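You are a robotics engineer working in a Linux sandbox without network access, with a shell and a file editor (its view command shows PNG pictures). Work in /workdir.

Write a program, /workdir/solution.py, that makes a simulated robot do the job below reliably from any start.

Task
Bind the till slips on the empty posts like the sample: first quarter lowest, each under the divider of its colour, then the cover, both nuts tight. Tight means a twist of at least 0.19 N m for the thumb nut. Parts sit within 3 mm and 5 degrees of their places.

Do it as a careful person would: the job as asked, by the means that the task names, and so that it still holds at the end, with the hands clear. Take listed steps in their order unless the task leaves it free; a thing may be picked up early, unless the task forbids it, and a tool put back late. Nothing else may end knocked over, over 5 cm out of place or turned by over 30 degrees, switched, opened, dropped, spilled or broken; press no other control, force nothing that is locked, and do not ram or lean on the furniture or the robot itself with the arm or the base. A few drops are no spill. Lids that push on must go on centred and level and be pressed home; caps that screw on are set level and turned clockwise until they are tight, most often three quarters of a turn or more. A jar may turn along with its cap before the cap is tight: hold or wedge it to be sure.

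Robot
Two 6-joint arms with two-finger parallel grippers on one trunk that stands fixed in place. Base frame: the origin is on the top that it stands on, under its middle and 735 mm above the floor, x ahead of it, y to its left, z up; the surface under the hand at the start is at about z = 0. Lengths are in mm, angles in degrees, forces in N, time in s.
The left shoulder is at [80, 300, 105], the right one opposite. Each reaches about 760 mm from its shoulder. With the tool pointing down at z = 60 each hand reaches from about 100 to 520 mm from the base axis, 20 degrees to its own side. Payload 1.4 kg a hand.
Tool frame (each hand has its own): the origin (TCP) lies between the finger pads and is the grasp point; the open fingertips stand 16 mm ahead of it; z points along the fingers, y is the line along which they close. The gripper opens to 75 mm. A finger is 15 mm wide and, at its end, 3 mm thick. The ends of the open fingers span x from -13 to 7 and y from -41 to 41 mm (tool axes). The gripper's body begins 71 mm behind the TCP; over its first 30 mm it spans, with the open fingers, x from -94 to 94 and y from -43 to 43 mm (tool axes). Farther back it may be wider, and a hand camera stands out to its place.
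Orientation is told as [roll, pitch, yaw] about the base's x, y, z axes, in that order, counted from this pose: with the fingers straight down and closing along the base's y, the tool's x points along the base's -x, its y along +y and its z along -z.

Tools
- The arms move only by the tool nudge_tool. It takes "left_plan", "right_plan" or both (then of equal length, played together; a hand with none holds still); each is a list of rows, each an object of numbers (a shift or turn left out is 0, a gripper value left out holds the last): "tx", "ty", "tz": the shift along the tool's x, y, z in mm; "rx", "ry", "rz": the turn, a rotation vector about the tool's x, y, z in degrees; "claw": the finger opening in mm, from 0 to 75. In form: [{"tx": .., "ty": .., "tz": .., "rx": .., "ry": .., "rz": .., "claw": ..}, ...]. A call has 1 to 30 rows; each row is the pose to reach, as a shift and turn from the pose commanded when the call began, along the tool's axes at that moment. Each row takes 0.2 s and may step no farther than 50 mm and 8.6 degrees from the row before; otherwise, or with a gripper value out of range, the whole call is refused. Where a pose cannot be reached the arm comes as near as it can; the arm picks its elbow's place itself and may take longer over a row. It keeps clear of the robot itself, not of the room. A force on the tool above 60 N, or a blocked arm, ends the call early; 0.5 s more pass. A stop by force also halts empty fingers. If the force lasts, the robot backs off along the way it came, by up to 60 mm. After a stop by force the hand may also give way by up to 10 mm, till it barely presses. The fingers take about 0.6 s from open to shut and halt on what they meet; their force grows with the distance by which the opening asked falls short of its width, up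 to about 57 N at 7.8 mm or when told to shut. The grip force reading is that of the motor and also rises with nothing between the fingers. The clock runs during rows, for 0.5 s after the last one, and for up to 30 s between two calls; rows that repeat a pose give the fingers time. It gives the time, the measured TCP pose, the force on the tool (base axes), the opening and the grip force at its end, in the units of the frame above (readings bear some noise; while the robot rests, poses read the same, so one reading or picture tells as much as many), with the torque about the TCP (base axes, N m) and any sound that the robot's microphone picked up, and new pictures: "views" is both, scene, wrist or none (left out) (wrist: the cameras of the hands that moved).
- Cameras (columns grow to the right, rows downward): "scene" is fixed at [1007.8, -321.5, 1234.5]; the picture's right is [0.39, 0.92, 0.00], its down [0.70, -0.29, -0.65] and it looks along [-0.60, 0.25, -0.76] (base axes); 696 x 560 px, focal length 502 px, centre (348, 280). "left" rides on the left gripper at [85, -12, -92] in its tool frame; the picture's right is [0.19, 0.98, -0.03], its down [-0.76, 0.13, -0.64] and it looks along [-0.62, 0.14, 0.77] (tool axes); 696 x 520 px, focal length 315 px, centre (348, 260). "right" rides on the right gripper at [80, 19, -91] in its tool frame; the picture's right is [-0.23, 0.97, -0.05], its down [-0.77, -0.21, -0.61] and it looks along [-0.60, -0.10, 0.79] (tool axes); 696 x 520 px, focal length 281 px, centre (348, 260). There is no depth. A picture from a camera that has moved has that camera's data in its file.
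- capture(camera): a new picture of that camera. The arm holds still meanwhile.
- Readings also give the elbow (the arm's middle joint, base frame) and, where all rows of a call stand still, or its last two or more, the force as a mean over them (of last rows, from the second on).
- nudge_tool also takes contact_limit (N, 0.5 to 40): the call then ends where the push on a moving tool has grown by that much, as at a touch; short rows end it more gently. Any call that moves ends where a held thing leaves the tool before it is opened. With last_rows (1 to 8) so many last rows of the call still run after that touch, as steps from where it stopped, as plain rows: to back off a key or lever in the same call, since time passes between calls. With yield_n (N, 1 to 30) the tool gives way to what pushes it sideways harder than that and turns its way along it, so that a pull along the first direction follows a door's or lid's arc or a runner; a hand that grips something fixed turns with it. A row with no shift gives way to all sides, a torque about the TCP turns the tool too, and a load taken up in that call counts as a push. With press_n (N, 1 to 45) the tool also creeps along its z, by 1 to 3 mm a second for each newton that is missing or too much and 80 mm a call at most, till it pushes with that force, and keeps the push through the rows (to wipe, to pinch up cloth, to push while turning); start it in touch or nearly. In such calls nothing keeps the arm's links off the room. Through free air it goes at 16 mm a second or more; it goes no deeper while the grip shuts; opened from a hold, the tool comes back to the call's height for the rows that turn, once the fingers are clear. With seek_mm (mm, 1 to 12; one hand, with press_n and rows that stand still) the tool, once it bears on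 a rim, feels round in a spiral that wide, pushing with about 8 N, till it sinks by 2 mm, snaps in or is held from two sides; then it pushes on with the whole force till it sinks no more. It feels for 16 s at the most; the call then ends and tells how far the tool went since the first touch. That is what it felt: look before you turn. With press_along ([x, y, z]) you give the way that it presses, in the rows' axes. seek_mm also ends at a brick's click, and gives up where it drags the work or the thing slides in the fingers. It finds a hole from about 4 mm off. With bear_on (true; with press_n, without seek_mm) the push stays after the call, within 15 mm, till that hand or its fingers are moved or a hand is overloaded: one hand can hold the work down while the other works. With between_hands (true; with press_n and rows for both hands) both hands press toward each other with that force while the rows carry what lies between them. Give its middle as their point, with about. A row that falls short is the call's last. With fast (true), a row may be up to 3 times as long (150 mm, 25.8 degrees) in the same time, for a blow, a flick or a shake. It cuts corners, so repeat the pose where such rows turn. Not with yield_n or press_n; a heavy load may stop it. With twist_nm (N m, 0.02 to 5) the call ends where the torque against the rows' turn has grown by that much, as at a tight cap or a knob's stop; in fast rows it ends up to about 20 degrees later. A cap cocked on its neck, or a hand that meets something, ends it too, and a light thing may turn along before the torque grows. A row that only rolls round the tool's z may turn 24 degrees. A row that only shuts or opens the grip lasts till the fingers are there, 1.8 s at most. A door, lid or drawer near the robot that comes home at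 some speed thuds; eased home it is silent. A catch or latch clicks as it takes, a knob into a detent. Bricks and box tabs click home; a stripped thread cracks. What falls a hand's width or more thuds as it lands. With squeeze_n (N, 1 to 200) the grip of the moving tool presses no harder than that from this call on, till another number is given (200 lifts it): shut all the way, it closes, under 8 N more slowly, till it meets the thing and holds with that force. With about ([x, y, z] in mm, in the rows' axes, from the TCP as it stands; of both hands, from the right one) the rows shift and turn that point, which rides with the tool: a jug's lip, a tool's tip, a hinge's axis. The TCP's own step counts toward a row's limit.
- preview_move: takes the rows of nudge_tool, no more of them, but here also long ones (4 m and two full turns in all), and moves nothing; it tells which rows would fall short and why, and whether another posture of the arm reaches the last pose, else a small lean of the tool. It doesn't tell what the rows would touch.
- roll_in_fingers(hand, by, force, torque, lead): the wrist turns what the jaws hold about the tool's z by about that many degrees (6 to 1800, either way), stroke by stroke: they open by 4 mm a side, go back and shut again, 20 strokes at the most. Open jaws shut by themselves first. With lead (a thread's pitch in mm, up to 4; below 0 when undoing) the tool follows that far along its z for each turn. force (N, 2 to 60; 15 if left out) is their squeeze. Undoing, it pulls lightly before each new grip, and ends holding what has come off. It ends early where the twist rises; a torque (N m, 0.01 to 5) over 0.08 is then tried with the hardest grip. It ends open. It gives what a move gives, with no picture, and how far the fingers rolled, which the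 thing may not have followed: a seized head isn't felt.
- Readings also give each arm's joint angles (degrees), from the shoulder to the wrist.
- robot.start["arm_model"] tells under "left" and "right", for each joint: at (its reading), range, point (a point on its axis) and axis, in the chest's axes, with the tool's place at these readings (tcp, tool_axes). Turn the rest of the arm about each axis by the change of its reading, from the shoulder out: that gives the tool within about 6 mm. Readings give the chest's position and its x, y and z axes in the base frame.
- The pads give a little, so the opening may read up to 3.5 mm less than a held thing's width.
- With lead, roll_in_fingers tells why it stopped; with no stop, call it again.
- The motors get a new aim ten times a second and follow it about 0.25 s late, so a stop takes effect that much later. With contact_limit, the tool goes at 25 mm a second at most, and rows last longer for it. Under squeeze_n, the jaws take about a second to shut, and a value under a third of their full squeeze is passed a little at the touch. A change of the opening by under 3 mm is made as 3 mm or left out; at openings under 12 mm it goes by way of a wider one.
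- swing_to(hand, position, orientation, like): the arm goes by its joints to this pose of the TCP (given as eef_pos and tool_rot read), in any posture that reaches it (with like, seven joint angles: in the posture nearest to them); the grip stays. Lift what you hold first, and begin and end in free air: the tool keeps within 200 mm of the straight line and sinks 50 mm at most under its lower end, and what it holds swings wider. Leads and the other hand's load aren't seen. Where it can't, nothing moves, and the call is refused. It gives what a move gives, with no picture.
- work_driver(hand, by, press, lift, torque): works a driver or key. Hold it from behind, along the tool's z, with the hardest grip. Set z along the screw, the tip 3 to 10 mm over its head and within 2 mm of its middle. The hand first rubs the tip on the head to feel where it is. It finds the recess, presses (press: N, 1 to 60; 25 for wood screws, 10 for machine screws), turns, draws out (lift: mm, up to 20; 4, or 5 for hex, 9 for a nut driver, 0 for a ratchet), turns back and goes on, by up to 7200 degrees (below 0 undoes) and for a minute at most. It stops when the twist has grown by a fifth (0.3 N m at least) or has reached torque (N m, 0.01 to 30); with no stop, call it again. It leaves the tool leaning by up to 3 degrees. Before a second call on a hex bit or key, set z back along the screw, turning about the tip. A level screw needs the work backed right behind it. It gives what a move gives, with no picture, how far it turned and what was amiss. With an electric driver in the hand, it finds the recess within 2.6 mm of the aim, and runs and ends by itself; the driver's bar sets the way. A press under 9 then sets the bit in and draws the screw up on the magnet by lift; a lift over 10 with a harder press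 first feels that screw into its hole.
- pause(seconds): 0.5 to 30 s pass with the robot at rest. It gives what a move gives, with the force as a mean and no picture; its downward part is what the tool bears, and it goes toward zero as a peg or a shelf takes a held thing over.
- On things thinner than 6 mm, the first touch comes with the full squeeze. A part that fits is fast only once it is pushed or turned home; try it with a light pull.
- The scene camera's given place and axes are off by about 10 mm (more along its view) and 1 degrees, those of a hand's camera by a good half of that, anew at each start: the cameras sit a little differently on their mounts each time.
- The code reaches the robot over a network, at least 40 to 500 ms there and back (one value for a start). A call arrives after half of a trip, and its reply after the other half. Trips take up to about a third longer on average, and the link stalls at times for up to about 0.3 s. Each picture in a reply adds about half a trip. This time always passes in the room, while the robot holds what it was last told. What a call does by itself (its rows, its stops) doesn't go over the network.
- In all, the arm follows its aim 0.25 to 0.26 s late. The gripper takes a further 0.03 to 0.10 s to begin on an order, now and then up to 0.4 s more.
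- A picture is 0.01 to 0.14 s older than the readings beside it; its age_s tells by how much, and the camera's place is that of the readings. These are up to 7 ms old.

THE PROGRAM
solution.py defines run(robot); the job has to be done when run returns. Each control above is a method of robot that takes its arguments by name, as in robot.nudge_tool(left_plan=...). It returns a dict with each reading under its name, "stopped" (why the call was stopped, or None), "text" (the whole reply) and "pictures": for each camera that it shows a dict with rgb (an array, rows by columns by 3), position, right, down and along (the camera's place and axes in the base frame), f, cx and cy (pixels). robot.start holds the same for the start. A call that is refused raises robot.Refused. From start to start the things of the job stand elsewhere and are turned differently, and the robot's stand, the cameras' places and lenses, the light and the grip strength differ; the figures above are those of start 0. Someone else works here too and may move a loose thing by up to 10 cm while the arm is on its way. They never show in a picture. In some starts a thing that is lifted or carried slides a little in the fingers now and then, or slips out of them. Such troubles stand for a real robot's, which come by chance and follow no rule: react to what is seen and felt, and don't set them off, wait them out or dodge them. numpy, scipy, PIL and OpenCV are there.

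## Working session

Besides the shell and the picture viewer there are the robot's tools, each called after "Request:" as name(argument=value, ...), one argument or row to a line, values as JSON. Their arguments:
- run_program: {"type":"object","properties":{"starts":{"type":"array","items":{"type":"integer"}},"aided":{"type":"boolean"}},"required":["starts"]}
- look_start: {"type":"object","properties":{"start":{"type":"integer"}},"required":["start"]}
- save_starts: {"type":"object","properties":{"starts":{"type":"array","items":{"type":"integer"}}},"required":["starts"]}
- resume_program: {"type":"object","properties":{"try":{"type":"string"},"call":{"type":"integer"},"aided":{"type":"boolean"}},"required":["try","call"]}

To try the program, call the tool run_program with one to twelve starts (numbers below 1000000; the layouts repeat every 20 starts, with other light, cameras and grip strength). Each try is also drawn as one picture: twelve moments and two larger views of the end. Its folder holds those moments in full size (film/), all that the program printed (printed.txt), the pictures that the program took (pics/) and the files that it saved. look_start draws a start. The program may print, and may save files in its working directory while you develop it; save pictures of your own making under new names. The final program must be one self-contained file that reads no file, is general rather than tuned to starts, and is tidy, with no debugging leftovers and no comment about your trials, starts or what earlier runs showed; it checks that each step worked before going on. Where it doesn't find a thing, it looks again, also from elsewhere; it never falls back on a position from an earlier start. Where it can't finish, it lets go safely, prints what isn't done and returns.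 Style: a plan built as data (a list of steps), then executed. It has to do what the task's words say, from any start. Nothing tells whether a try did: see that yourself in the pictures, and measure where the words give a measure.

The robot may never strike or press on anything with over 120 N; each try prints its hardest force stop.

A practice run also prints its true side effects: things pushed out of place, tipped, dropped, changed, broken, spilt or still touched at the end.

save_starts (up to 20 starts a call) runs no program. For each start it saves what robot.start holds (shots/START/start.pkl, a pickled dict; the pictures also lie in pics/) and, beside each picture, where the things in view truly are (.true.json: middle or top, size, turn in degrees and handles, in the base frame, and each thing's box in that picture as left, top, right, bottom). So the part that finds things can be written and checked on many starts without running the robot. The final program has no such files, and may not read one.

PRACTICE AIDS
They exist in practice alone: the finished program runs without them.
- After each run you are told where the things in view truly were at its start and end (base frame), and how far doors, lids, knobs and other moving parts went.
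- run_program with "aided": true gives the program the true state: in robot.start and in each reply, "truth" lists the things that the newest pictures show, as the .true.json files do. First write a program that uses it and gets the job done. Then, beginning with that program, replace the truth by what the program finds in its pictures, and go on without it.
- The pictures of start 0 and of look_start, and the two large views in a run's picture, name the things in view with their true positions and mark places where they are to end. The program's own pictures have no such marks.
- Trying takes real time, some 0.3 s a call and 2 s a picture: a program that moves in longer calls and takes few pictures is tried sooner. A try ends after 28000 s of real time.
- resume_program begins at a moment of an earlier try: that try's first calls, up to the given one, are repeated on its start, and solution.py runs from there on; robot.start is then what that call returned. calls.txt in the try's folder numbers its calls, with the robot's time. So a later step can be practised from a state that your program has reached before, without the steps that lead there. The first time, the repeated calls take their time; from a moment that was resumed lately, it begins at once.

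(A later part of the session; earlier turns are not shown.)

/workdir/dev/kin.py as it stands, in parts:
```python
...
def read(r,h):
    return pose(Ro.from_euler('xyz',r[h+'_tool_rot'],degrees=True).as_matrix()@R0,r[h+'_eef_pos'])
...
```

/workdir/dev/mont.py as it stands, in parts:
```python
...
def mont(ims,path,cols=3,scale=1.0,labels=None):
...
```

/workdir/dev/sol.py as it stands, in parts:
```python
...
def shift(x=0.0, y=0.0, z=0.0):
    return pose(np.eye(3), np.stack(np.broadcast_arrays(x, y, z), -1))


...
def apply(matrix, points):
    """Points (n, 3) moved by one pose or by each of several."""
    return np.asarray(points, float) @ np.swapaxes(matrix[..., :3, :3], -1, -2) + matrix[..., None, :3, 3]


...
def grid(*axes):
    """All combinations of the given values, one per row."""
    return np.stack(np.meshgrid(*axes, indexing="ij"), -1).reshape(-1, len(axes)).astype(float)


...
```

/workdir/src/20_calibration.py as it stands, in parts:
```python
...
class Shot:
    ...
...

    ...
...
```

View /workdir/v/a.png

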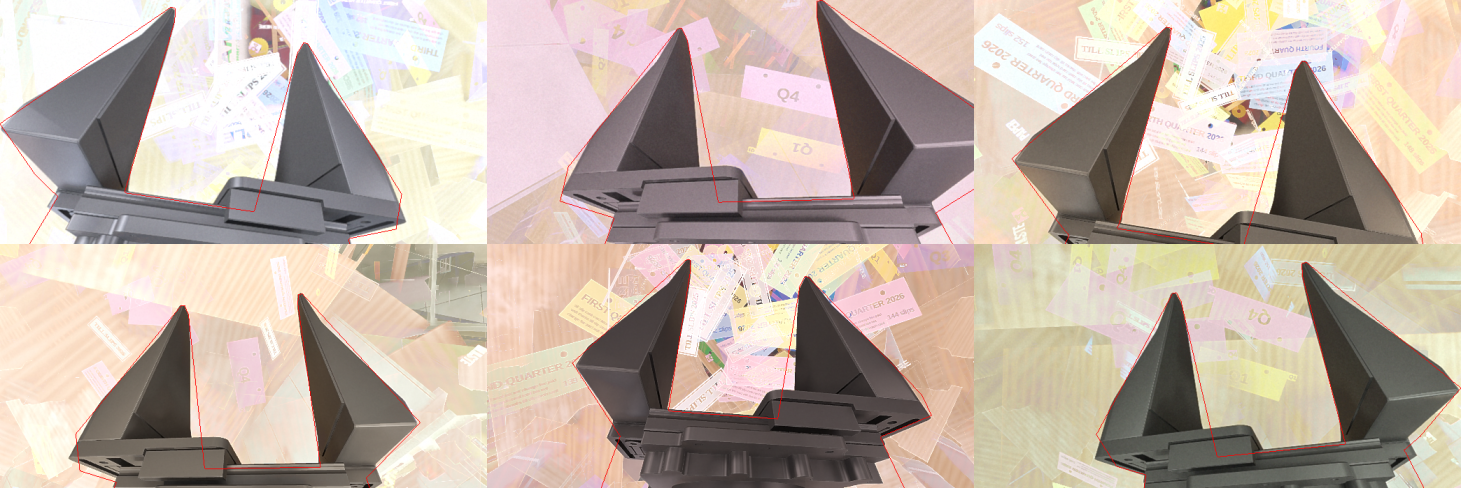

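```bash
cd /workdir && ls && ls src dev && cat src/10_geometry.py
```

```text
dev
pics
runs
shots
solution.py
src
start0
v
dev:
__pycache__
build.sh
c_005_start0.pkl
c_005_start4.pkl
c_005_start9.pkl
cal
cal_all.py
kin.py
kin0.py
m_005_start0.pkl
m_005_start4.pkl
m_005_start9.pkl
mont.py
sfm.py
sfm2.py
sfm3.py
sfm4.py
sfm5.py
sol.py
survey_prog.py
t1.py
t2.py
t3.py
t4.py
t5.py
t_005_start0.pkl
t_005_start4.pkl
t_005_start9.pkl

src:
10_geometry.py
20_calibration.py
"""Binds four bundles of till slips, their dividers and the cover on the posts of a file back and tightens both nuts.

The hands first photograph the desk from several sides; these pictures calibrate the arms and show where things lie.
Then a list of steps is worked off, each of them guided and checked by the hand cameras.
Lengths are in mm and angles in degrees; a pose is a 4 x 4 matrix.
"""
from dataclasses import dataclass, field

import cv2
import numpy as np
from scipy import ndimage
from scipy.spatial.transform import Rotation

HANDS = ("left", "right")
inv = np.linalg.inv
norm = np.linalg.norm


class Trouble(Exception):
    """A step did not work out."""


# ---------------------------------------------------------------- geometry

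def pose(axes, position):
    matrix = np.zeros(np.broadcast_shapes(np.shape(axes)[:-2], np.shape(position)[:-1]) + (4, 4))
    matrix[..., :3, :3], matrix[..., :3, 3], matrix[..., 3, 3] = axes, position, 1
    return matrix


def rotation(vector):
    vector = np.asarray(vector, float)
    return Rotation.from_rotvec(vector.reshape(-1, 3), degrees=True).as_matrix().reshape(vector.shape + (3,))


def motion(six):
    """The pose that shifts by the first three numbers and turns by the rotation vector in the last three."""
    six = np.asarray(six, float)
    return pose(rotation(six[..., 3:]), six[..., :3])


def six_of(matrix):
    vector = Rotation.from_matrix(matrix[..., :3, :3].reshape(-1, 3, 3)).as_rotvec(degrees=True)
    return np.concatenate([matrix[..., :3, 3], vector.reshape(matrix.shape[:-2] + (3,))], -1)


def shift(x=0.0, y=0.0, z=0.0):
    return pose(np.eye(3), np.stack(np.broadcast_arrays(x, y, z), -1))


def turn(x=0.0, y=0.0, z=0.0):
    return pose(rotation(np.stack(np.broadcast_arrays(x, y, z), -1)), np.zeros(3))


def apply(matrix, points):
    """Points (n, 3) moved by one pose or by each of several."""
    return np.asarray(points, float) @ np.swapaxes(matrix[..., :3, :3], -1, -2) + matrix[..., None, :3, 3]


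def unit(vectors):
    return vectors / np.maximum(norm(vectors, axis=-1, keepdims=True), 1e-9)


def yaw_of(matrix):
    return np.degrees(np.arctan2(matrix[..., 1, 0], matrix[..., 0, 0]))


def tilt_of(matrix):
    return np.degrees(np.arccos(np.clip(matrix[..., 2, 2], -1, 1)))


def grid(*axes):
    """All combinations of the given values, one per row."""
    return np.stack(np.meshgrid(*axes, indexing="ij"), -1).reshape(-1, len(axes)).astype(float)


# ---------------------------------------------------------------- kinematics

# The left arm at the joint angles SQUARE, as robot.start["arm_model"] describes it; the right arm is its mirror image.
SQUARE = np.array([0, 0, 90, 90, 90, 0.0])
JOINT_POINTS = np.array([[60, 300, 105], [80, 300, 105], [80, 300, 369],
                         [325, 300, 429], [325, 300, 355], [325, 300, 355.0]])
JOINT_AXES = np.array([[0, 0, -1], [0, 1, 0], [0, 1, 0], [0, 1, 0], [1, 0, 0], [0, 0, 1.0]])
JOINT_LOW = np.array([-148, -88, 2, -88, 2, -118.0])
JOINT_HIGH = np.array([173, 118, 175, 88, 178, 118.0])
TOOL_DOWN = np.diag([-1, 1, -1, 1.0])
TOOL_AT_SQUARE = shift(281, 300, 188.7) @ TOOL_DOWN
MIRROR = {"left": np.eye(4), "right": np.diag([1, -1, 1, 1.0])}
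HAND_MASS_CENTRE = [[-35, 0, -110]]
JOINT_SAG = np.array([0, 1.35, 0.4, 5.2, 7.6, 0]) / 1000     # unread bend per mm of the hand's lever
BASE_PLAY = 0.09                                             # unread lag of the first joint


def chain(joints):
    """The tool pose of the left arm, and the points and axes of its joints."""
    frame, points, axes = np.eye(4), [], []
    for k, (point, axis) in enumerate(zip(JOINT_POINTS, JOINT_AXES)):
        spin = rotation(axis * (joints[..., k, None] - SQUARE[k]))
        frame = frame @ pose(spin, point - spin @ point)
        points.append(frame[..., :3, :3] @ point + frame[..., :3, 3])
        axes.append(frame[..., :3, :3] @ axis)
    return frame @ TOOL_AT_SQUARE, np.stack(points, -2), np.stack(axes, -2)


def forward(hand, joints):
    return MIRROR[hand] @ chain(np.asarray(joints, float))[0] @ MIRROR[hand]


def sag(joints):
    tool, points, axes = chain(joints)
    return JOINT_SAG * np.sum(np.cross(apply(tool, HAND_MASS_CENTRE) - points, [0, 0, -1]) * axes, -1)


def inverse(hand, tool):
    """Joint angles for tool poses; NaN where the arm is too short."""
    tool = MIRROR[hand] @ tool @ MIRROR[hand]
    wrist = apply(tool @ inv(TOOL_AT_SQUARE), JOINT_POINTS[5:])[..., 0, :] - JOINT_POINTS[0]
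    heading = np.arctan2(wrist[..., 1], wrist[..., 0])
    cos, sin = np.cos(heading)[..., None], np.sin(heading)[..., None]
    outward = tool[..., 0, :3] * cos + tool[..., 1, :3] * sin
    sideways = tool[..., 1, :3] * cos - tool[..., 0, :3] * sin
    lean = np.arctan2(outward[..., 2], -tool[..., 2, 2])
    offset, upper, fore, short, _ = norm(np.diff(JOINT_POINTS, axis=0), axis=1)
    out = np.hypot(wrist[..., 0], wrist[..., 1]) - offset - short * np.sin(lean)
    up = wrist[..., 2] + short * np.cos(lean)
    with np.errstate(invalid="ignore"):
        bend = np.arccos((out ** 2 + up ** 2 - upper ** 2 - fore ** 2) / (2 * upper * fore))
    shoulder = np.arctan2(out, up) - np.arctan2(fore * np.sin(bend), upper + fore * np.cos(bend))
    forearm = JOINT_POINTS[3] - JOINT_POINTS[2]
    elbow = bend - np.arctan2(forearm[0], forearm[2])
    return SQUARE + np.degrees(np.stack([-heading, shoulder, elbow, -lean - shoulder - elbow,
                                         np.arcsin(np.clip(sideways[..., 2], -1, 1)),
                                         np.arctan2(-sideways[..., 0], sideways[..., 1])], -1))


def joint_room(joints):
    """How far the nearest joint is from its end; negative where the pose is out of reach."""
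    return np.nan_to_num(np.minimum(joints - JOINT_LOW, JOINT_HIGH - joints).min(-1), nan=-99.0)
```

```bash
cd /workdir && cat src/20_calibration.py && cat dev/survey_prog.py && cat dev/cal_all.py && cat dev/mont.py && cat dev/build.sh
```

```text
# ---------------------------------------------------------------- pictures and calibration

# What is unknown about an arm, with its usual size: joint offsets, the camera's seat, the arm's seat on the desk.
ERROR_SIZES = np.array([1.5, 0.6, 0.6, 1.5, 1.5, 2] + [4, 4, 9, 0.4, 0.4, 0.25] + [2, 2, 2, 0.3, 0.3, 0.01])
POSE_NOISE = np.array([0.3, 0.3, 0.3, 0.06, 0.06, 0.06])
DESK = np.array([[70, -620], [700, 780.0]])                  # the area in which things are looked for

FINGER = np.array([[4, 0, 16], [4, 3, 16], [-7, 0, 16], [-7, 3, 16],
                   [-22, 0, -58], [-22, 30, -58], [-66, 0, -58], [-66, 30, -58],
                   [-22, 0, -78], [-22, 18, -78], [-66, 0, -78]], float)      # y counts from its inner face
PALM = grid([-90, -5], [-50, 50], [-72, -110])


def tool_pose(hand, errors, joints):
    """Where the tool truly is when the joints read so."""
    joints = np.asarray(joints, float)
    return arm_seat(hand, errors) @ forward(hand, joints + errors[..., :6] + sag(joints))


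def arm_seat(hand, errors):
    foot = shift(*apply(MIRROR[hand], JOINT_POINTS[:1])[0])
    return foot @ motion(errors[..., 12:]) @ inv(foot)


class Shot:
    """A picture of a hand camera with the readings that belong to it."""

    def __init__(self, hand, picture, mount, opening, drift, errors):
        self.hand, self.rgb, self.mount, self.opening = hand, np.ascontiguousarray(picture["rgb"]), mount, opening
        self.lens = np.array([[picture["f"], 0, picture["cx"] - 0.5], [0, picture["f"], picture["cy"] - 0.5], [0, 0, 1]])
        self.joints = inverse(hand, self.stated_pose(picture) @ inv(mount))
        self.joints[0] -= BASE_PLAY * drift
        self.place(errors)

    @staticmethod
    def stated_pose(picture):
        axes = np.stack([picture["right"], picture["down"], picture["along"]], 1)
        return pose(Rotation.from_matrix(axes).as_matrix(), picture["position"])

    def camera_for(self, errors, noise):
        return tool_pose(self.hand, errors, self.joints) @ self.mount @ motion(errors[..., 6:12]) @ motion(noise)

    def place(self, errors, noise=np.zeros(6)):
        """Sets the true camera and tool poses, and the mask of what the hand itself leaves in view."""
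        self.camera = self.camera_for(errors, noise)
        self.tool = self.camera @ inv(self.mount @ motion(errors[6:12]))
        fingers = [(FINGER + [0, self.opening / 2, 0]) * [1, side, 1] for side in (-1, 1)]
        self.clear = ~self.cover([apply(self.tool, solid) for solid in fingers + [PALM]], 4)

    def project(self, points):
        local = (np.asarray(points, float) - self.camera[:3, 3]) @ self.camera[:3, :3]
        return local[..., :2] / np.maximum(local[..., 2:], 5) * self.lens[0, 0] + self.lens[:2, 2]

    def rays(self, pixels):
        """Directions of pixels in the camera's own axes."""
        return unit(np.c_[(pixels - self.lens[:2, 2]) / self.lens[0, 0], np.ones(len(pixels))])

    def cover(self, solids, margin):
        """Mask of the pixels on which convex solids appear."""
        mask = np.zeros(self.rgb.shape[:2], np.uint8)
        for solid in solids:
            cv2.fillConvexPoly(mask, cv2.convexHull(np.round(self.project(solid)).astype(np.int32)), 1)
        return cv2.dilate(mask, disc(margin)) > 0

    def shows(self, pixels, mask=None):
        mask = self.clear if mask is None else mask
        limit = np.array(mask.shape[::-1]) - 4
        kept = np.clip(np.round(pixels), 3, limit).astype(int)
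        return (np.abs(kept - pixels).max(-1) < 1) & mask[kept[..., 1], kept[..., 0]]

    def top_view(self, plane, corner, step, shape, mask=None):
        """The picture redrawn on a plane (rows along its x, columns along its y), and how well each cell is seen."""
        cells = plane @ np.array([[0, step, corner[0]], [step, 0, corner[1]], [0, 0, 0], [0, 0, 1]])
        warp = self.lens @ inv(self.camera)[:3] @ cells
        size, flags = tuple(int(n) for n in shape[::-1]), cv2.INTER_LINEAR | cv2.WARP_INVERSE_MAP
        image = cv2.warpPerspective(self.rgb, warp, size, flags=flags)
        seen = cv2.warpPerspective((self.clear if mask is None else mask).astype(np.float32), warp, size, flags=flags)
        rows, columns = np.ogrid[:size[1], :size[0]]
        eye = apply(inv(plane), self.camera[None, :3, 3])[0]
        far = (rows * step + corner[0] - eye[0]) ** 2 + (columns * step + corner[1] - eye[1]) ** 2 + eye[2] ** 2
        ahead = warp[2, 0] * columns + warp[2, 1] * rows + warp[2, 2] > 0
        return image, ((seen > 0.99) & ahead) * np.float32(eye[2] ** 2 / far)


def disc(radius):
    return cv2.getStructuringElement(cv2.MORPH_ELLIPSE, (2 * int(radius) + 1,) * 2)


def desk_features(shot, step=0.7):
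    """SIFT features of the picture redrawn from above: places on the desk, descriptors and camera rays."""
    image, quality = shot.top_view(np.eye(4), DESK[0], step, (DESK[1] - DESK[0]) / step)
    mask = cv2.erode((quality > 0.2).astype(np.uint8), disc(4))
    left, top, width, height = cv2.boundingRect(mask)
    window = np.s_[top:top + height, left:left + width]
    grey = cv2.normalize(cv2.cvtColor(image[window], cv2.COLOR_RGB2GRAY), None, 0, 255, cv2.NORM_MINMAX)
    keys, descriptors = cv2.SIFT_create(1200, contrastThreshold=0.02).detectAndCompute(grey, mask[window])
    small = [k for k, key in enumerate(keys) if key.size * step < 10]
    if len(small) < 10:
        return None
    places = (np.array([keys[k].pt for k in small]) + [left, top])[:, ::-1] * step + DESK[0]
    return places, descriptors[small], shot.rays(shot.project(np.c_[places, np.zeros(len(places))]))


def match_features(shots):
    """For every feature that two pictures share: the two pictures' numbers and the two rays."""
    features = [(k, found) for k, found in enumerate(map(desk_features, shots)) if found]
    numbers, rays = [], []
    for n, (i, first) in enumerate(features):
        for j, second in features[:n]:
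            pairs = np.array([(a.queryIdx, a.trainIdx) for a, b in cv2.BFMatcher().knnMatch(first[1], second[1], k=2)
                              if a.distance < 0.78 * b.distance], int).reshape(-1, 2)
            pairs = pairs[norm(first[0][pairs[:, 0]] - second[0][pairs[:, 1]], axis=1) < 90]
            pairs = pairs[np.unique(np.round(second[0][pairs[:, 1]]), axis=0, return_index=True)[1]]
            if len(pairs) < 10:
                continue
            agree = cv2.estimateAffine2D(first[0][pairs[:, 0]], second[0][pairs[:, 1]], ransacReprojThreshold=7)[1]
            pairs = pairs[agree.ravel() > 0]
            if len(pairs) >= 10:
                numbers += [(i, j)] * len(pairs)
                rays.append(np.stack([first[2][pairs[:, 0]], second[2][pairs[:, 1]]], 1))
    if len(numbers) < 300:
        raise Trouble("the pictures show too little to calibrate the arms")
    return np.array(numbers), np.concatenate(rays)


def ray_misses(cameras, rays):
    """For pairs of rays: by how many pixels they miss each other, and the height at which they meet."""
    ways, eyes = np.einsum("nkij,nkj->nki", cameras[..., :3, :3], rays), cameras[..., :3, 3]
    base = eyes[:, 1] - eyes[:, 0]
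    across = np.cross(ways[:, 0], ways[:, 1])
    miss = 310 * np.sum(base * across, 1) / norm(np.cross(base[:, None], ways), axis=(1, 2))
    on_desk = eyes - ways * (eyes[..., 2] / ways[..., 2])[..., None]
    parallax = ways[:, 1] / ways[:, 1, 2:] - ways[:, 0] / ways[:, 0, 2:]
    height = np.sum((on_desk[:, 0] - on_desk[:, 1]) * parallax, 1) / (np.sum(parallax ** 2, 1) + 0.05)
    return np.stack([miss, height], 1)


def calibrate(shots):
    """The arms' errors that make the rays of shared features meet. Places the shots accordingly."""
    numbers, rays = match_features(shots)
    sizes = np.concatenate([ERROR_SIZES] * 2 + [POSE_NOISE] * len(shots))
    own = [np.r_[18 * HANDS.index(shot.hand) + np.arange(18), 36 + 6 * k + np.arange(6)] for k, shot in enumerate(shots)]
    values, small = np.zeros(len(sizes)), 1e-3
    for tolerance in (30, 20, 10, 5, 3, 2, 1.5, 1, 1, 0.7, 0.7, 0.7):
        trials = [values[columns] + np.vstack([np.zeros(24), small * np.eye(24)]) for columns in own]
        cameras = np.array([shot.camera_for(trial[:, :18], trial[:, 18:]) for shot, trial in zip(shots, trials)])
        camera_slopes = six_of(inv(cameras[:, :1]) @ cameras[:, 1:]) / small
        pairs = cameras[:, 0][numbers]
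        misses = ray_misses(pairs, rays)
        slopes = np.zeros((len(misses), 2, len(values)))
        for side in (0, 1):
            nudges = motion(small * np.eye(6)[:, None] * (np.arange(2) == side)[:, None])
            change = np.stack([ray_misses(pairs @ nudge, rays) - misses for nudge in nudges], -1) / small
            for k, columns in enumerate(own):
                rows = np.flatnonzero(numbers[:, side] == k)
                slopes[np.ix_(rows, [0, 1], columns)] += change[rows] @ camera_slopes[k].T
        scale = np.array([tolerance, 15 if tolerance > 4 else 1e4])
        weights = 1 / scale / np.sqrt(1 + (misses / scale) ** 2)
        system = (slopes * weights[..., None]).reshape(-1, len(values))
        values -= np.linalg.solve(system.T @ system + np.diag(sizes ** -2.0),
                                  system.T @ (misses * weights).ravel() + values / sizes ** 2)
    if np.median(np.abs(misses[:, 0])) > 0.7:
        raise Trouble("the pictures do not agree on where the cameras are")
    for shot, columns in zip(shots, own):
        shot.place(values[columns[:18]], values[columns[18:]])
    return dict(zip(HANDS, values[:36].reshape(2, 18)))


import pickle
SURVEY = np.array([[37, 3, 88, 83, 120, -98], [2, -13, 117, 73, 138, -109], [-21, 19, 74, 83, 123, -107],
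                   [-10, 10, 96, 81, 131, -70], [6, -13, 98, 80, 76, 59], [-41, 12, 68, 84, 61, 109],
                   [-43, 13, 92, 79, 40, 103], [34, 9, 70, 81, 81, 105], [16, 32, 69, 81, 49, 84],
                   [10, 12, 89, 82, 38, 26.0]])
PARKED = np.array([-45, -30, 100, 80, 90, 0.0])
def run(robot):
    log=[];last=robot.start
    def rd(r,h): return pose(Rotation.from_euler('xyz',r[h+'_tool_rot'],degrees=True).as_matrix(),r[h+'_eef_pos'])@TOOL_DOWN
    def go(h,q,views='none'):
        nonlocal last
        T=rd(last,h);q0=inverse(h,T)
        for n in range(2,100):
            P=forward(h,np.linspace(q0,q,n));d=six_of(inv(P[:-1])@P[1:])
            if norm(d[:,:3],axis=1).max()<40 and norm(d[:,3:],axis=1).max()<8: break
        P=np.concatenate([P[1:],P[-1:]])
        for i in range(0,len(P),30):
            rows=[dict(zip(['tx','ty','tz','rx','ry','rz'],map(float,s))) for s in six_of(inv(T)@P[i:i+30])]
            last=robot.nudge_tool(**{h+'_plan':rows},views=views if i+30>=len(P) else 'none');T=P[i:i+30][-1]
    for h in HANDS:
        go(h,[0,5,75,80,90,0]);go(h,PARKED,'scene')
    scene=last['pictures']['scene']
    for h in HANDS:
        for q in SURVEY:
            go(h,q,'wrist');log.append((h,last))
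        go(h,PARKED)
    pickle.dump((robot.start,scene,log),open('survey.pkl','wb'))
import sys,pickle,glob,time,os;sys.path.insert(0,'/workdir/dev')
os.environ['OMP_NUM_THREADS']='1';os.environ['OPENBLAS_NUM_THREADS']='1'
from sol import *
import sol
cv2.setNumThreads(1)
np.set_printoptions(precision=1,suppress=True,linewidth=200)
def rd(r,h): return pose(Rotation.from_euler('xyz',r[h+'_tool_rot'],degrees=True).as_matrix(),r[h+'_eef_pos'])@TOOL_DOWN
def one(f):
    st,sc,log=pickle.load(open(f,'rb'));shots=[];prev={h:-45 for h in HANDS}
    for h,r in log:
        mount=inv(rd(st,h))@Shot.stated_pose(st['pictures'][h]);q=r[h+'_joint angles'][0]
        shots.append(Shot(h,r['pictures'][h],mount,75,np.sign(q-prev[h]),np.zeros(18)));prev[h]=q
    t=time.time();m=match_features(shots);t1=time.time();keep=sol.match_features;sol.match_features=lambda s:m
    e=calibrate(shots);sol.match_features=keep
    ms=ray_misses(np.array([s.camera for s in shots])[m[0]],m[1])
    truth={}
    for h,r in log:
        for a in r['truth']: truth[(a['name'],tuple(np.round(np.array(a['centre'])/30)) if a['name'] in('thumb nut','wooden rest') else 0)]=a
    n=f.split('start')[1].split('/')[0]
    pickle.dump((shots,e,list(truth.values())),open(f'/workdir/dev/cal/{n}.pkl','wb'))
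    return f"{n} n={len(ms)} min={np.bincount(m[0].ravel(),minlength=20).reshape(2,10).sum(1)} med={np.median(abs(ms[:,0])):.2f} t={t1-t:.0f}+{time.time()-t1:.0f} base {e['left'][12:17]} {e['right'][12:17]} cam {e['left'][6:12]} {e['right'][6:12]}"
if __name__=='__main__':
    from multiprocessing import Pool
    os.makedirs('/workdir/dev/cal',exist_ok=True)
    for o in Pool(2).imap(one,sorted(glob.glob('/workdir/runs/00[67]_start1*/survey.pkl'))): print(o)
import numpy as np,cv2
from PIL import Image
def mont(ims,path,cols=3,scale=1.0,labels=None):
    h=max(i.shape[0] for i in ims);w=max(i.shape[1] for i in ims)
    h2,w2=int(h*scale),int(w*scale)
    rows=(len(ims)+cols-1)//cols
    out=np.zeros((rows*h2,cols*w2,3),np.uint8)
    for k,im in enumerate(ims):
        if im.ndim==2: im=np.dstack([im]*3)
        im=np.ascontiguousarray(im.astype(np.uint8))
        if scale!=1: im=cv2.resize(im,(int(im.shape[1]*scale),int(im.shape[0]*scale)),interpolation=cv2.INTER_AREA if scale<1 else cv2.INTER_CUBIC)
        if labels is not None:
            cv2.putText(im,str(labels[k]),(4,16),0,0.55,(0,0,0),3);cv2.putText(im,str(labels[k]),(4,16),0,0.55,(255,255,0),1)
        out[(k//cols)*h2:(k//cols)*h2+im.shape[0],(k%cols)*w2:(k%cols)*w2+im.shape[1]]=im
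    Image.fromarray(out).save(path)
#!/bin/bash
cd /workdir; cat src/*.py > dev/sol.py
if [ "$1" = final ]; then cp dev/sol.py solution.py; elif [ -n "$1" ]; then cat dev/sol.py "$@" > solution.py; fi
```

View /workdir/start0/pics/000_scene.png

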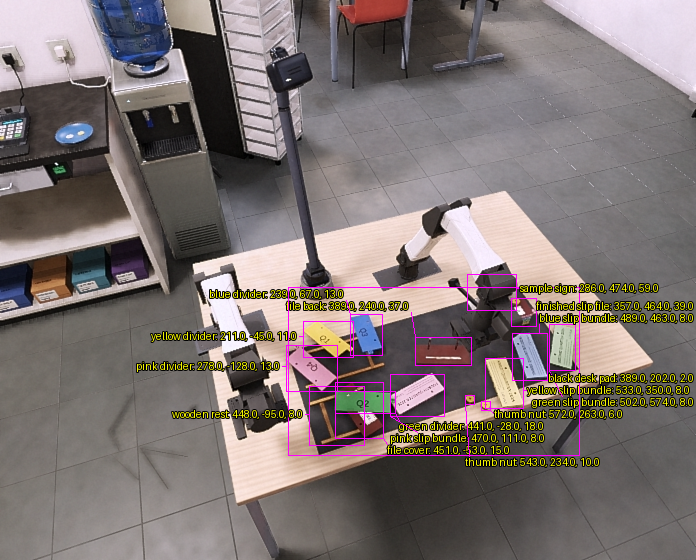

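```bash
cd /workdir && python3 - <<'E'
import re
s=open('src/20_calibration.py').read()
a=s.index('FINGER = np.array');b=s.index('def tool_pose')
s=s[:a]+'''FINGER = np.array([[5.5, 0, 16], [5.5, 3, 16], [-7, 0, 16], [-7, 3, 16], [-20, 18, -25], [6, 0, -61], [6, 27, -61],
                   [-52, 29, -60], [-56, 0, -60], [10, 0, -76], [-56, 0, -76]])      # y counts from its inner face
PALM = grid([-90, 0], [-60, 60], [-66, -100])


'''+s[b:]
open('src/20_calibration.py','w').write(s)
E
dev/build.sh; cat > /tmp/a.py <<'E'
import sys,pickle;sys.path.insert(0,'/workdir/dev')
from sol import *
from mont import mont
ims=[]
for n in (100,107):
    shots,e,truth=pickle.load(open(f'/workdir/dev/cal/{n}.pkl','rb'))
    for k in (4,14):
        s=shots[k]
        fingers = [(FINGER + [0, s.opening / 2, 0]) * [1, side, 1] for side in (-1, 1)]
        m=s.cover([apply(s.tool, solid) for solid in fingers + [PALM]], 4)
        im=s.rgb.copy();c,_=cv2.findContours(m.astype(np.uint8),cv2.RETR_LIST,cv2.CHAIN_APPROX_NONE);cv2.drawContours(im,c,-1,(0,255,0),1);ims.append(im)
mont(ims,'/workdir/v/a.png',2)
E
python3 /tmp/a.py
```

```text
(no output)
```

View /workdir/v/a.png

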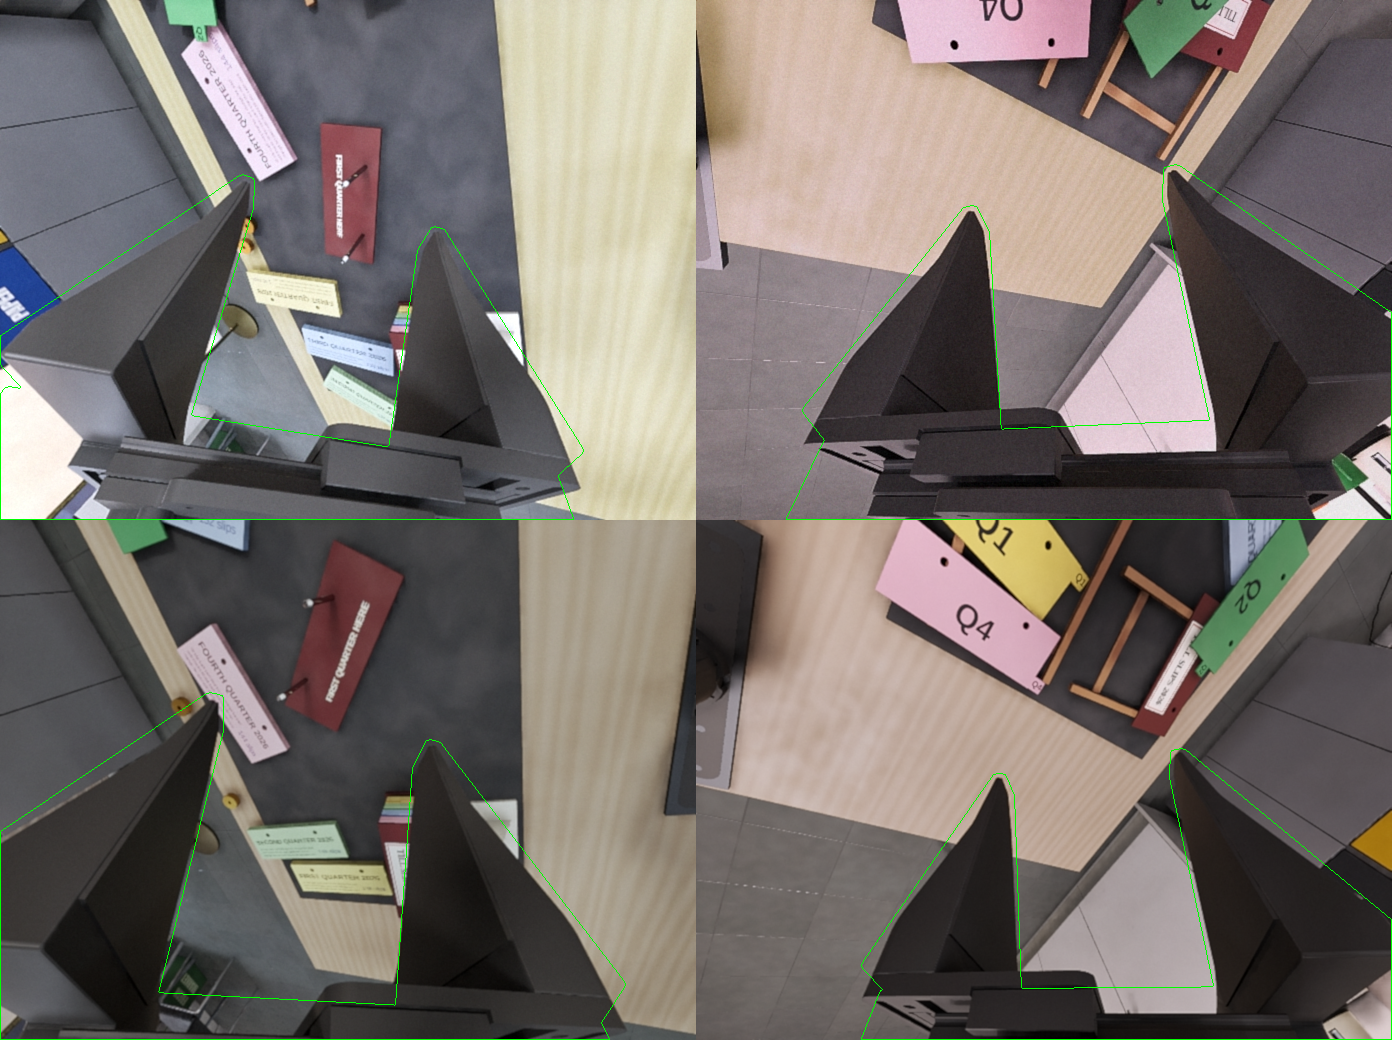

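```bash
cd /workdir && python3 - <<'E'
s=open('src/20_calibration.py').read()
s=s.replace("[-52, 29, -60], [-56, 0, -60], [10, 0, -76], [-56, 0, -76]])","[-52, 29, -60], [-56, 0, -60], [10, 0, -76], [6, 27, -76], [-56, 0, -76]])").replace("[-60, 60], [-66, -100]","[-60, 60], [-62, -100]")
open('src/20_calibration.py','w').write(s)
E
dev/build.sh; time python3 dev/cal_all.py; cat > /tmp/a.py <<'E'
import sys,pickle;sys.path.insert(0,'/workdir/dev')
from sol import *
from mont import mont
ims=[]
ns=list(map(int,sys.argv[1:]))
for n in ns:
    shots,e,truth=pickle.load(open(f'/workdir/dev/cal/{n}.pkl','rb'))
    step=1.5
    V=[s.top_view(shift(z=6),DESK[0],step,(DESK[1]-DESK[0])/step) for s in shots]
    I=np.array([v[0] for v in V]);Q=np.array([v[1] for v in V])
    k=Q.argmax(0);im=np.take_along_axis(I,k[None,...,None],0)[0]*(Q.max(0)>0)[...,None]
    ims.append(im)
mont(ims,'/workdir/v/a.png',2,labels=ns)
E
python3 /tmp/a.py 100 101 102 103 104 105
```

```text
100 n=2969 min=[3583 2355] med=0.12 t=5+0 base [ 0.4  0.6 -0.7  0.2 -0.4] [-0.4 -0.6  0.7 -0.   0.4] cam [-2.3  2.8  3.5  0.2 -0.1  0. ] [ 4.8  4.8  9.4 -0.2 -0.  -0. ]
101 n=3997 min=[4541 3453] med=0.10 t=6+1 base [-0.2  0.4 -0.3  0.   0.1] [ 0.2 -0.4  0.3  0.1 -0.1] cam [ 0.6 -3.9  8.   0.1 -0.2 -0.1] [ 1.2 -9.4 -4.9  0.1  0.3  0. ]
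102 n=3473 min=[3723 3223] med=0.11 t=5+0 base [ 0.6 -0.6 -1.2  0.2  0.1] [-0.6  0.6  1.2  0.  -0.1] cam [-2.   6.6 -2.5  0.6  0.3  0.2] [-4.  -5.  -4.7 -0.   0.3  0.2]
103 n=3970 min=[4133 3807] med=0.12 t=6+1 base [ 0.1 -0.5 -0.6  0.2  0.2] [-0.1  0.5  0.6 -0.  -0.2] cam [-2.7  2.3  7.7  0.  -0.2 -0. ] [ 4.4  3.4  6.7  0.3  0.  -0. ]
104 n=4545 min=[5021 4069] med=0.11 t=5+1 base [-0.3  1.3 -0.   0.1  0.1] [ 0.3 -1.3  0.  -0.1 -0.1] cam [-4.3 -1.1  2.2  0.2  0.6  0.2] [-5.1  1.8 -8.3  0.   0.6  0.2]
105 n=3106 min=[3976 2236] med=0.10 t=5+0 base [ 0.7 -0.8 -1.2  0.2 -0. ] [-0.7  0.8  1.2  0.1  0. ] cam [ 2.1  4.  11.  -0.7  0.3  0.1] [-3.1 -2.5  9.2 -0.2  0.3  0.1]
106 n=4253 min=[5314 3192] med=0.10 t=4+1 base [-0.2 -2.3  0.6 -0.1 -0. ] [ 0.2  2.3 -0.6 -0.1  0. ] cam [-4.  -2.3  2.5 -0.3 -0.1  0. ] [1.5 3.9 7.8 0.7 0.3 0. ]
107 n=4110 min=[4520 3700] med=0.11 t=4+1 base [ 0.1  0.8 -1.   0.3 -0.3] [-0.1 -0.8  1.  -0.1  0.3] cam [ 1.5  3.3 12.5 -0.6  0.1 -0.1] [-4.4  0.6  6.  -0.   0.1 -0. ]
108 n=3613 min=[3748 3478] med=0.11 t=5+0 base [-0.2  0.5  1.  -0.1  0. ] [ 0.2 -0.5 -1.  -0.1 -0. ] cam [ 0.   9.2  5.5 -0.1 -0.2 -0.1] [ 0.2 -4.1  4.2  0.2  0.4  0.1]
109 n=2983 min=[3381 2585] med=0.11 t=5+0 base [ 0.4  1.2 -1.4  0.2 -0.1] [-0.4 -1.2  1.4  0.1  0.1] cam [-0.8 -1.1 -1.1 -0.1  0.1 -0. ] [ 4.6  2.6  4.2 -0.1  0.6  0.1]
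110 n=3202 min=[3387 3017] med=0.11 t=5+0 base [-0.2  1.1  0.1  0.1  0.2] [ 0.2 -1.1 -0.1 -0.1 -0.2] cam [ 2.5 -0.7 -5.6  0.2  0.8  0.3] [ 0.8  2.1  3.7 -0.  -0.3 -0.1]
111 n=2994 min=[2766 3222] med=0.10 t=5+0 base [ 0.2  0.1 -0.7  0.1  0.2] [-0.2 -0.1  0.7  0.1 -0.2] cam [ 4.5 -6.2 12.   0.1  0.  -0. ] [ 1.  -0.5  6.1 -0.2 -0.5 -0.2]
112 n=2491 min=[3130 1852] med=0.13 t=4+0 base [ 0.2  1.3 -0.6  0.2 -0. ] [-0.2 -1.3  0.6 -0.   0. ] cam [ 0.9  0.6  1.6  0.6 -0.6 -0.2] [ 1.7 -0.8 -5.5  0.1 -0.  -0.1]
113 n=2670 min=[2085 3255] med=0.10 t=5+0 base [ 0.3 -0.6 -0.5  0.1  0.2] [-0.3  0.6  0.5 -0.  -0.2] cam [ 1.   2.1 -6.3  0.4 -0.8 -0.3] [-2.9  1.6 -7.9  0.2  0.3  0.1]
114 n=3407 min=[3867 2947] med=0.11 t=5+0 base [-0.6  1.8 -0.2  0.2  0.5] [ 0.6 -1.8  0.2 -0.1 -0.5] cam [ 4.3  3.7  0.5  0.7  0.3 -0. ] [ 3.3 -2.3  1.7  0.8  0.   0.1]
115 n=2484 min=[1768 3200] med=0.10 t=5+0 base [ 0.6 -0.1  0.4  0.2 -0.1] [-0.6  0.1 -0.4 -0.3  0.1] cam [ 0.7  3.   5.8  0.4  0.2 -0. ] [-3.8  1.5 -0.1 -0.1 -0.3 -0. ]
116 n=3737 min=[4252 3222] med=0.11 t=4+0 base [-0.8 -2.9  1.7 -0.2  0.4] [ 0.8  2.9 -1.7 -0.2 -0.4] cam [-4.1  5.3 -2.  -0.   0.1  0.2] [  3.5  -3.7 -10.3   0.1  -0.2  -0.2]
117 n=3036 min=[3261 2811] med=0.11 t=5+0 base [-0.4 -2.5  1.1 -0.3 -0.2] [ 0.4  2.5 -1.1  0.   0.2] cam [-1.6  3.1  3.8 -0.6 -0.2 -0.1] [ 1.3 -1.8  6.   0.2  0.3 -0. ]
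118 n=3666 min=[3219 4113] med=0.09 t=5+0 base [-0.2  1.7  1.  -0.  -0.2] [ 0.2 -1.7 -1.  -0.2  0.2] cam [ 0.7 -2.9  6.2 -0.   0.1  0. ] [-1.6 -1.8 -1.4 -0.3 -0.2  0. ]
119 n=2764 min=[3429 2099] med=0.09 t=6+0 base [-0.7 -0.9  1.4 -0.1  0.2] [ 0.7  0.9 -1.4 -0.2 -0.2] cam [-2.3  2.1 -3.6 -0.1 -0.5 -0.1] [ 3.9  3.1 -1.1  0.5  0.4  0.1]
real	0m56.570s
user	1m44.375s
sys	0m4.379s
```

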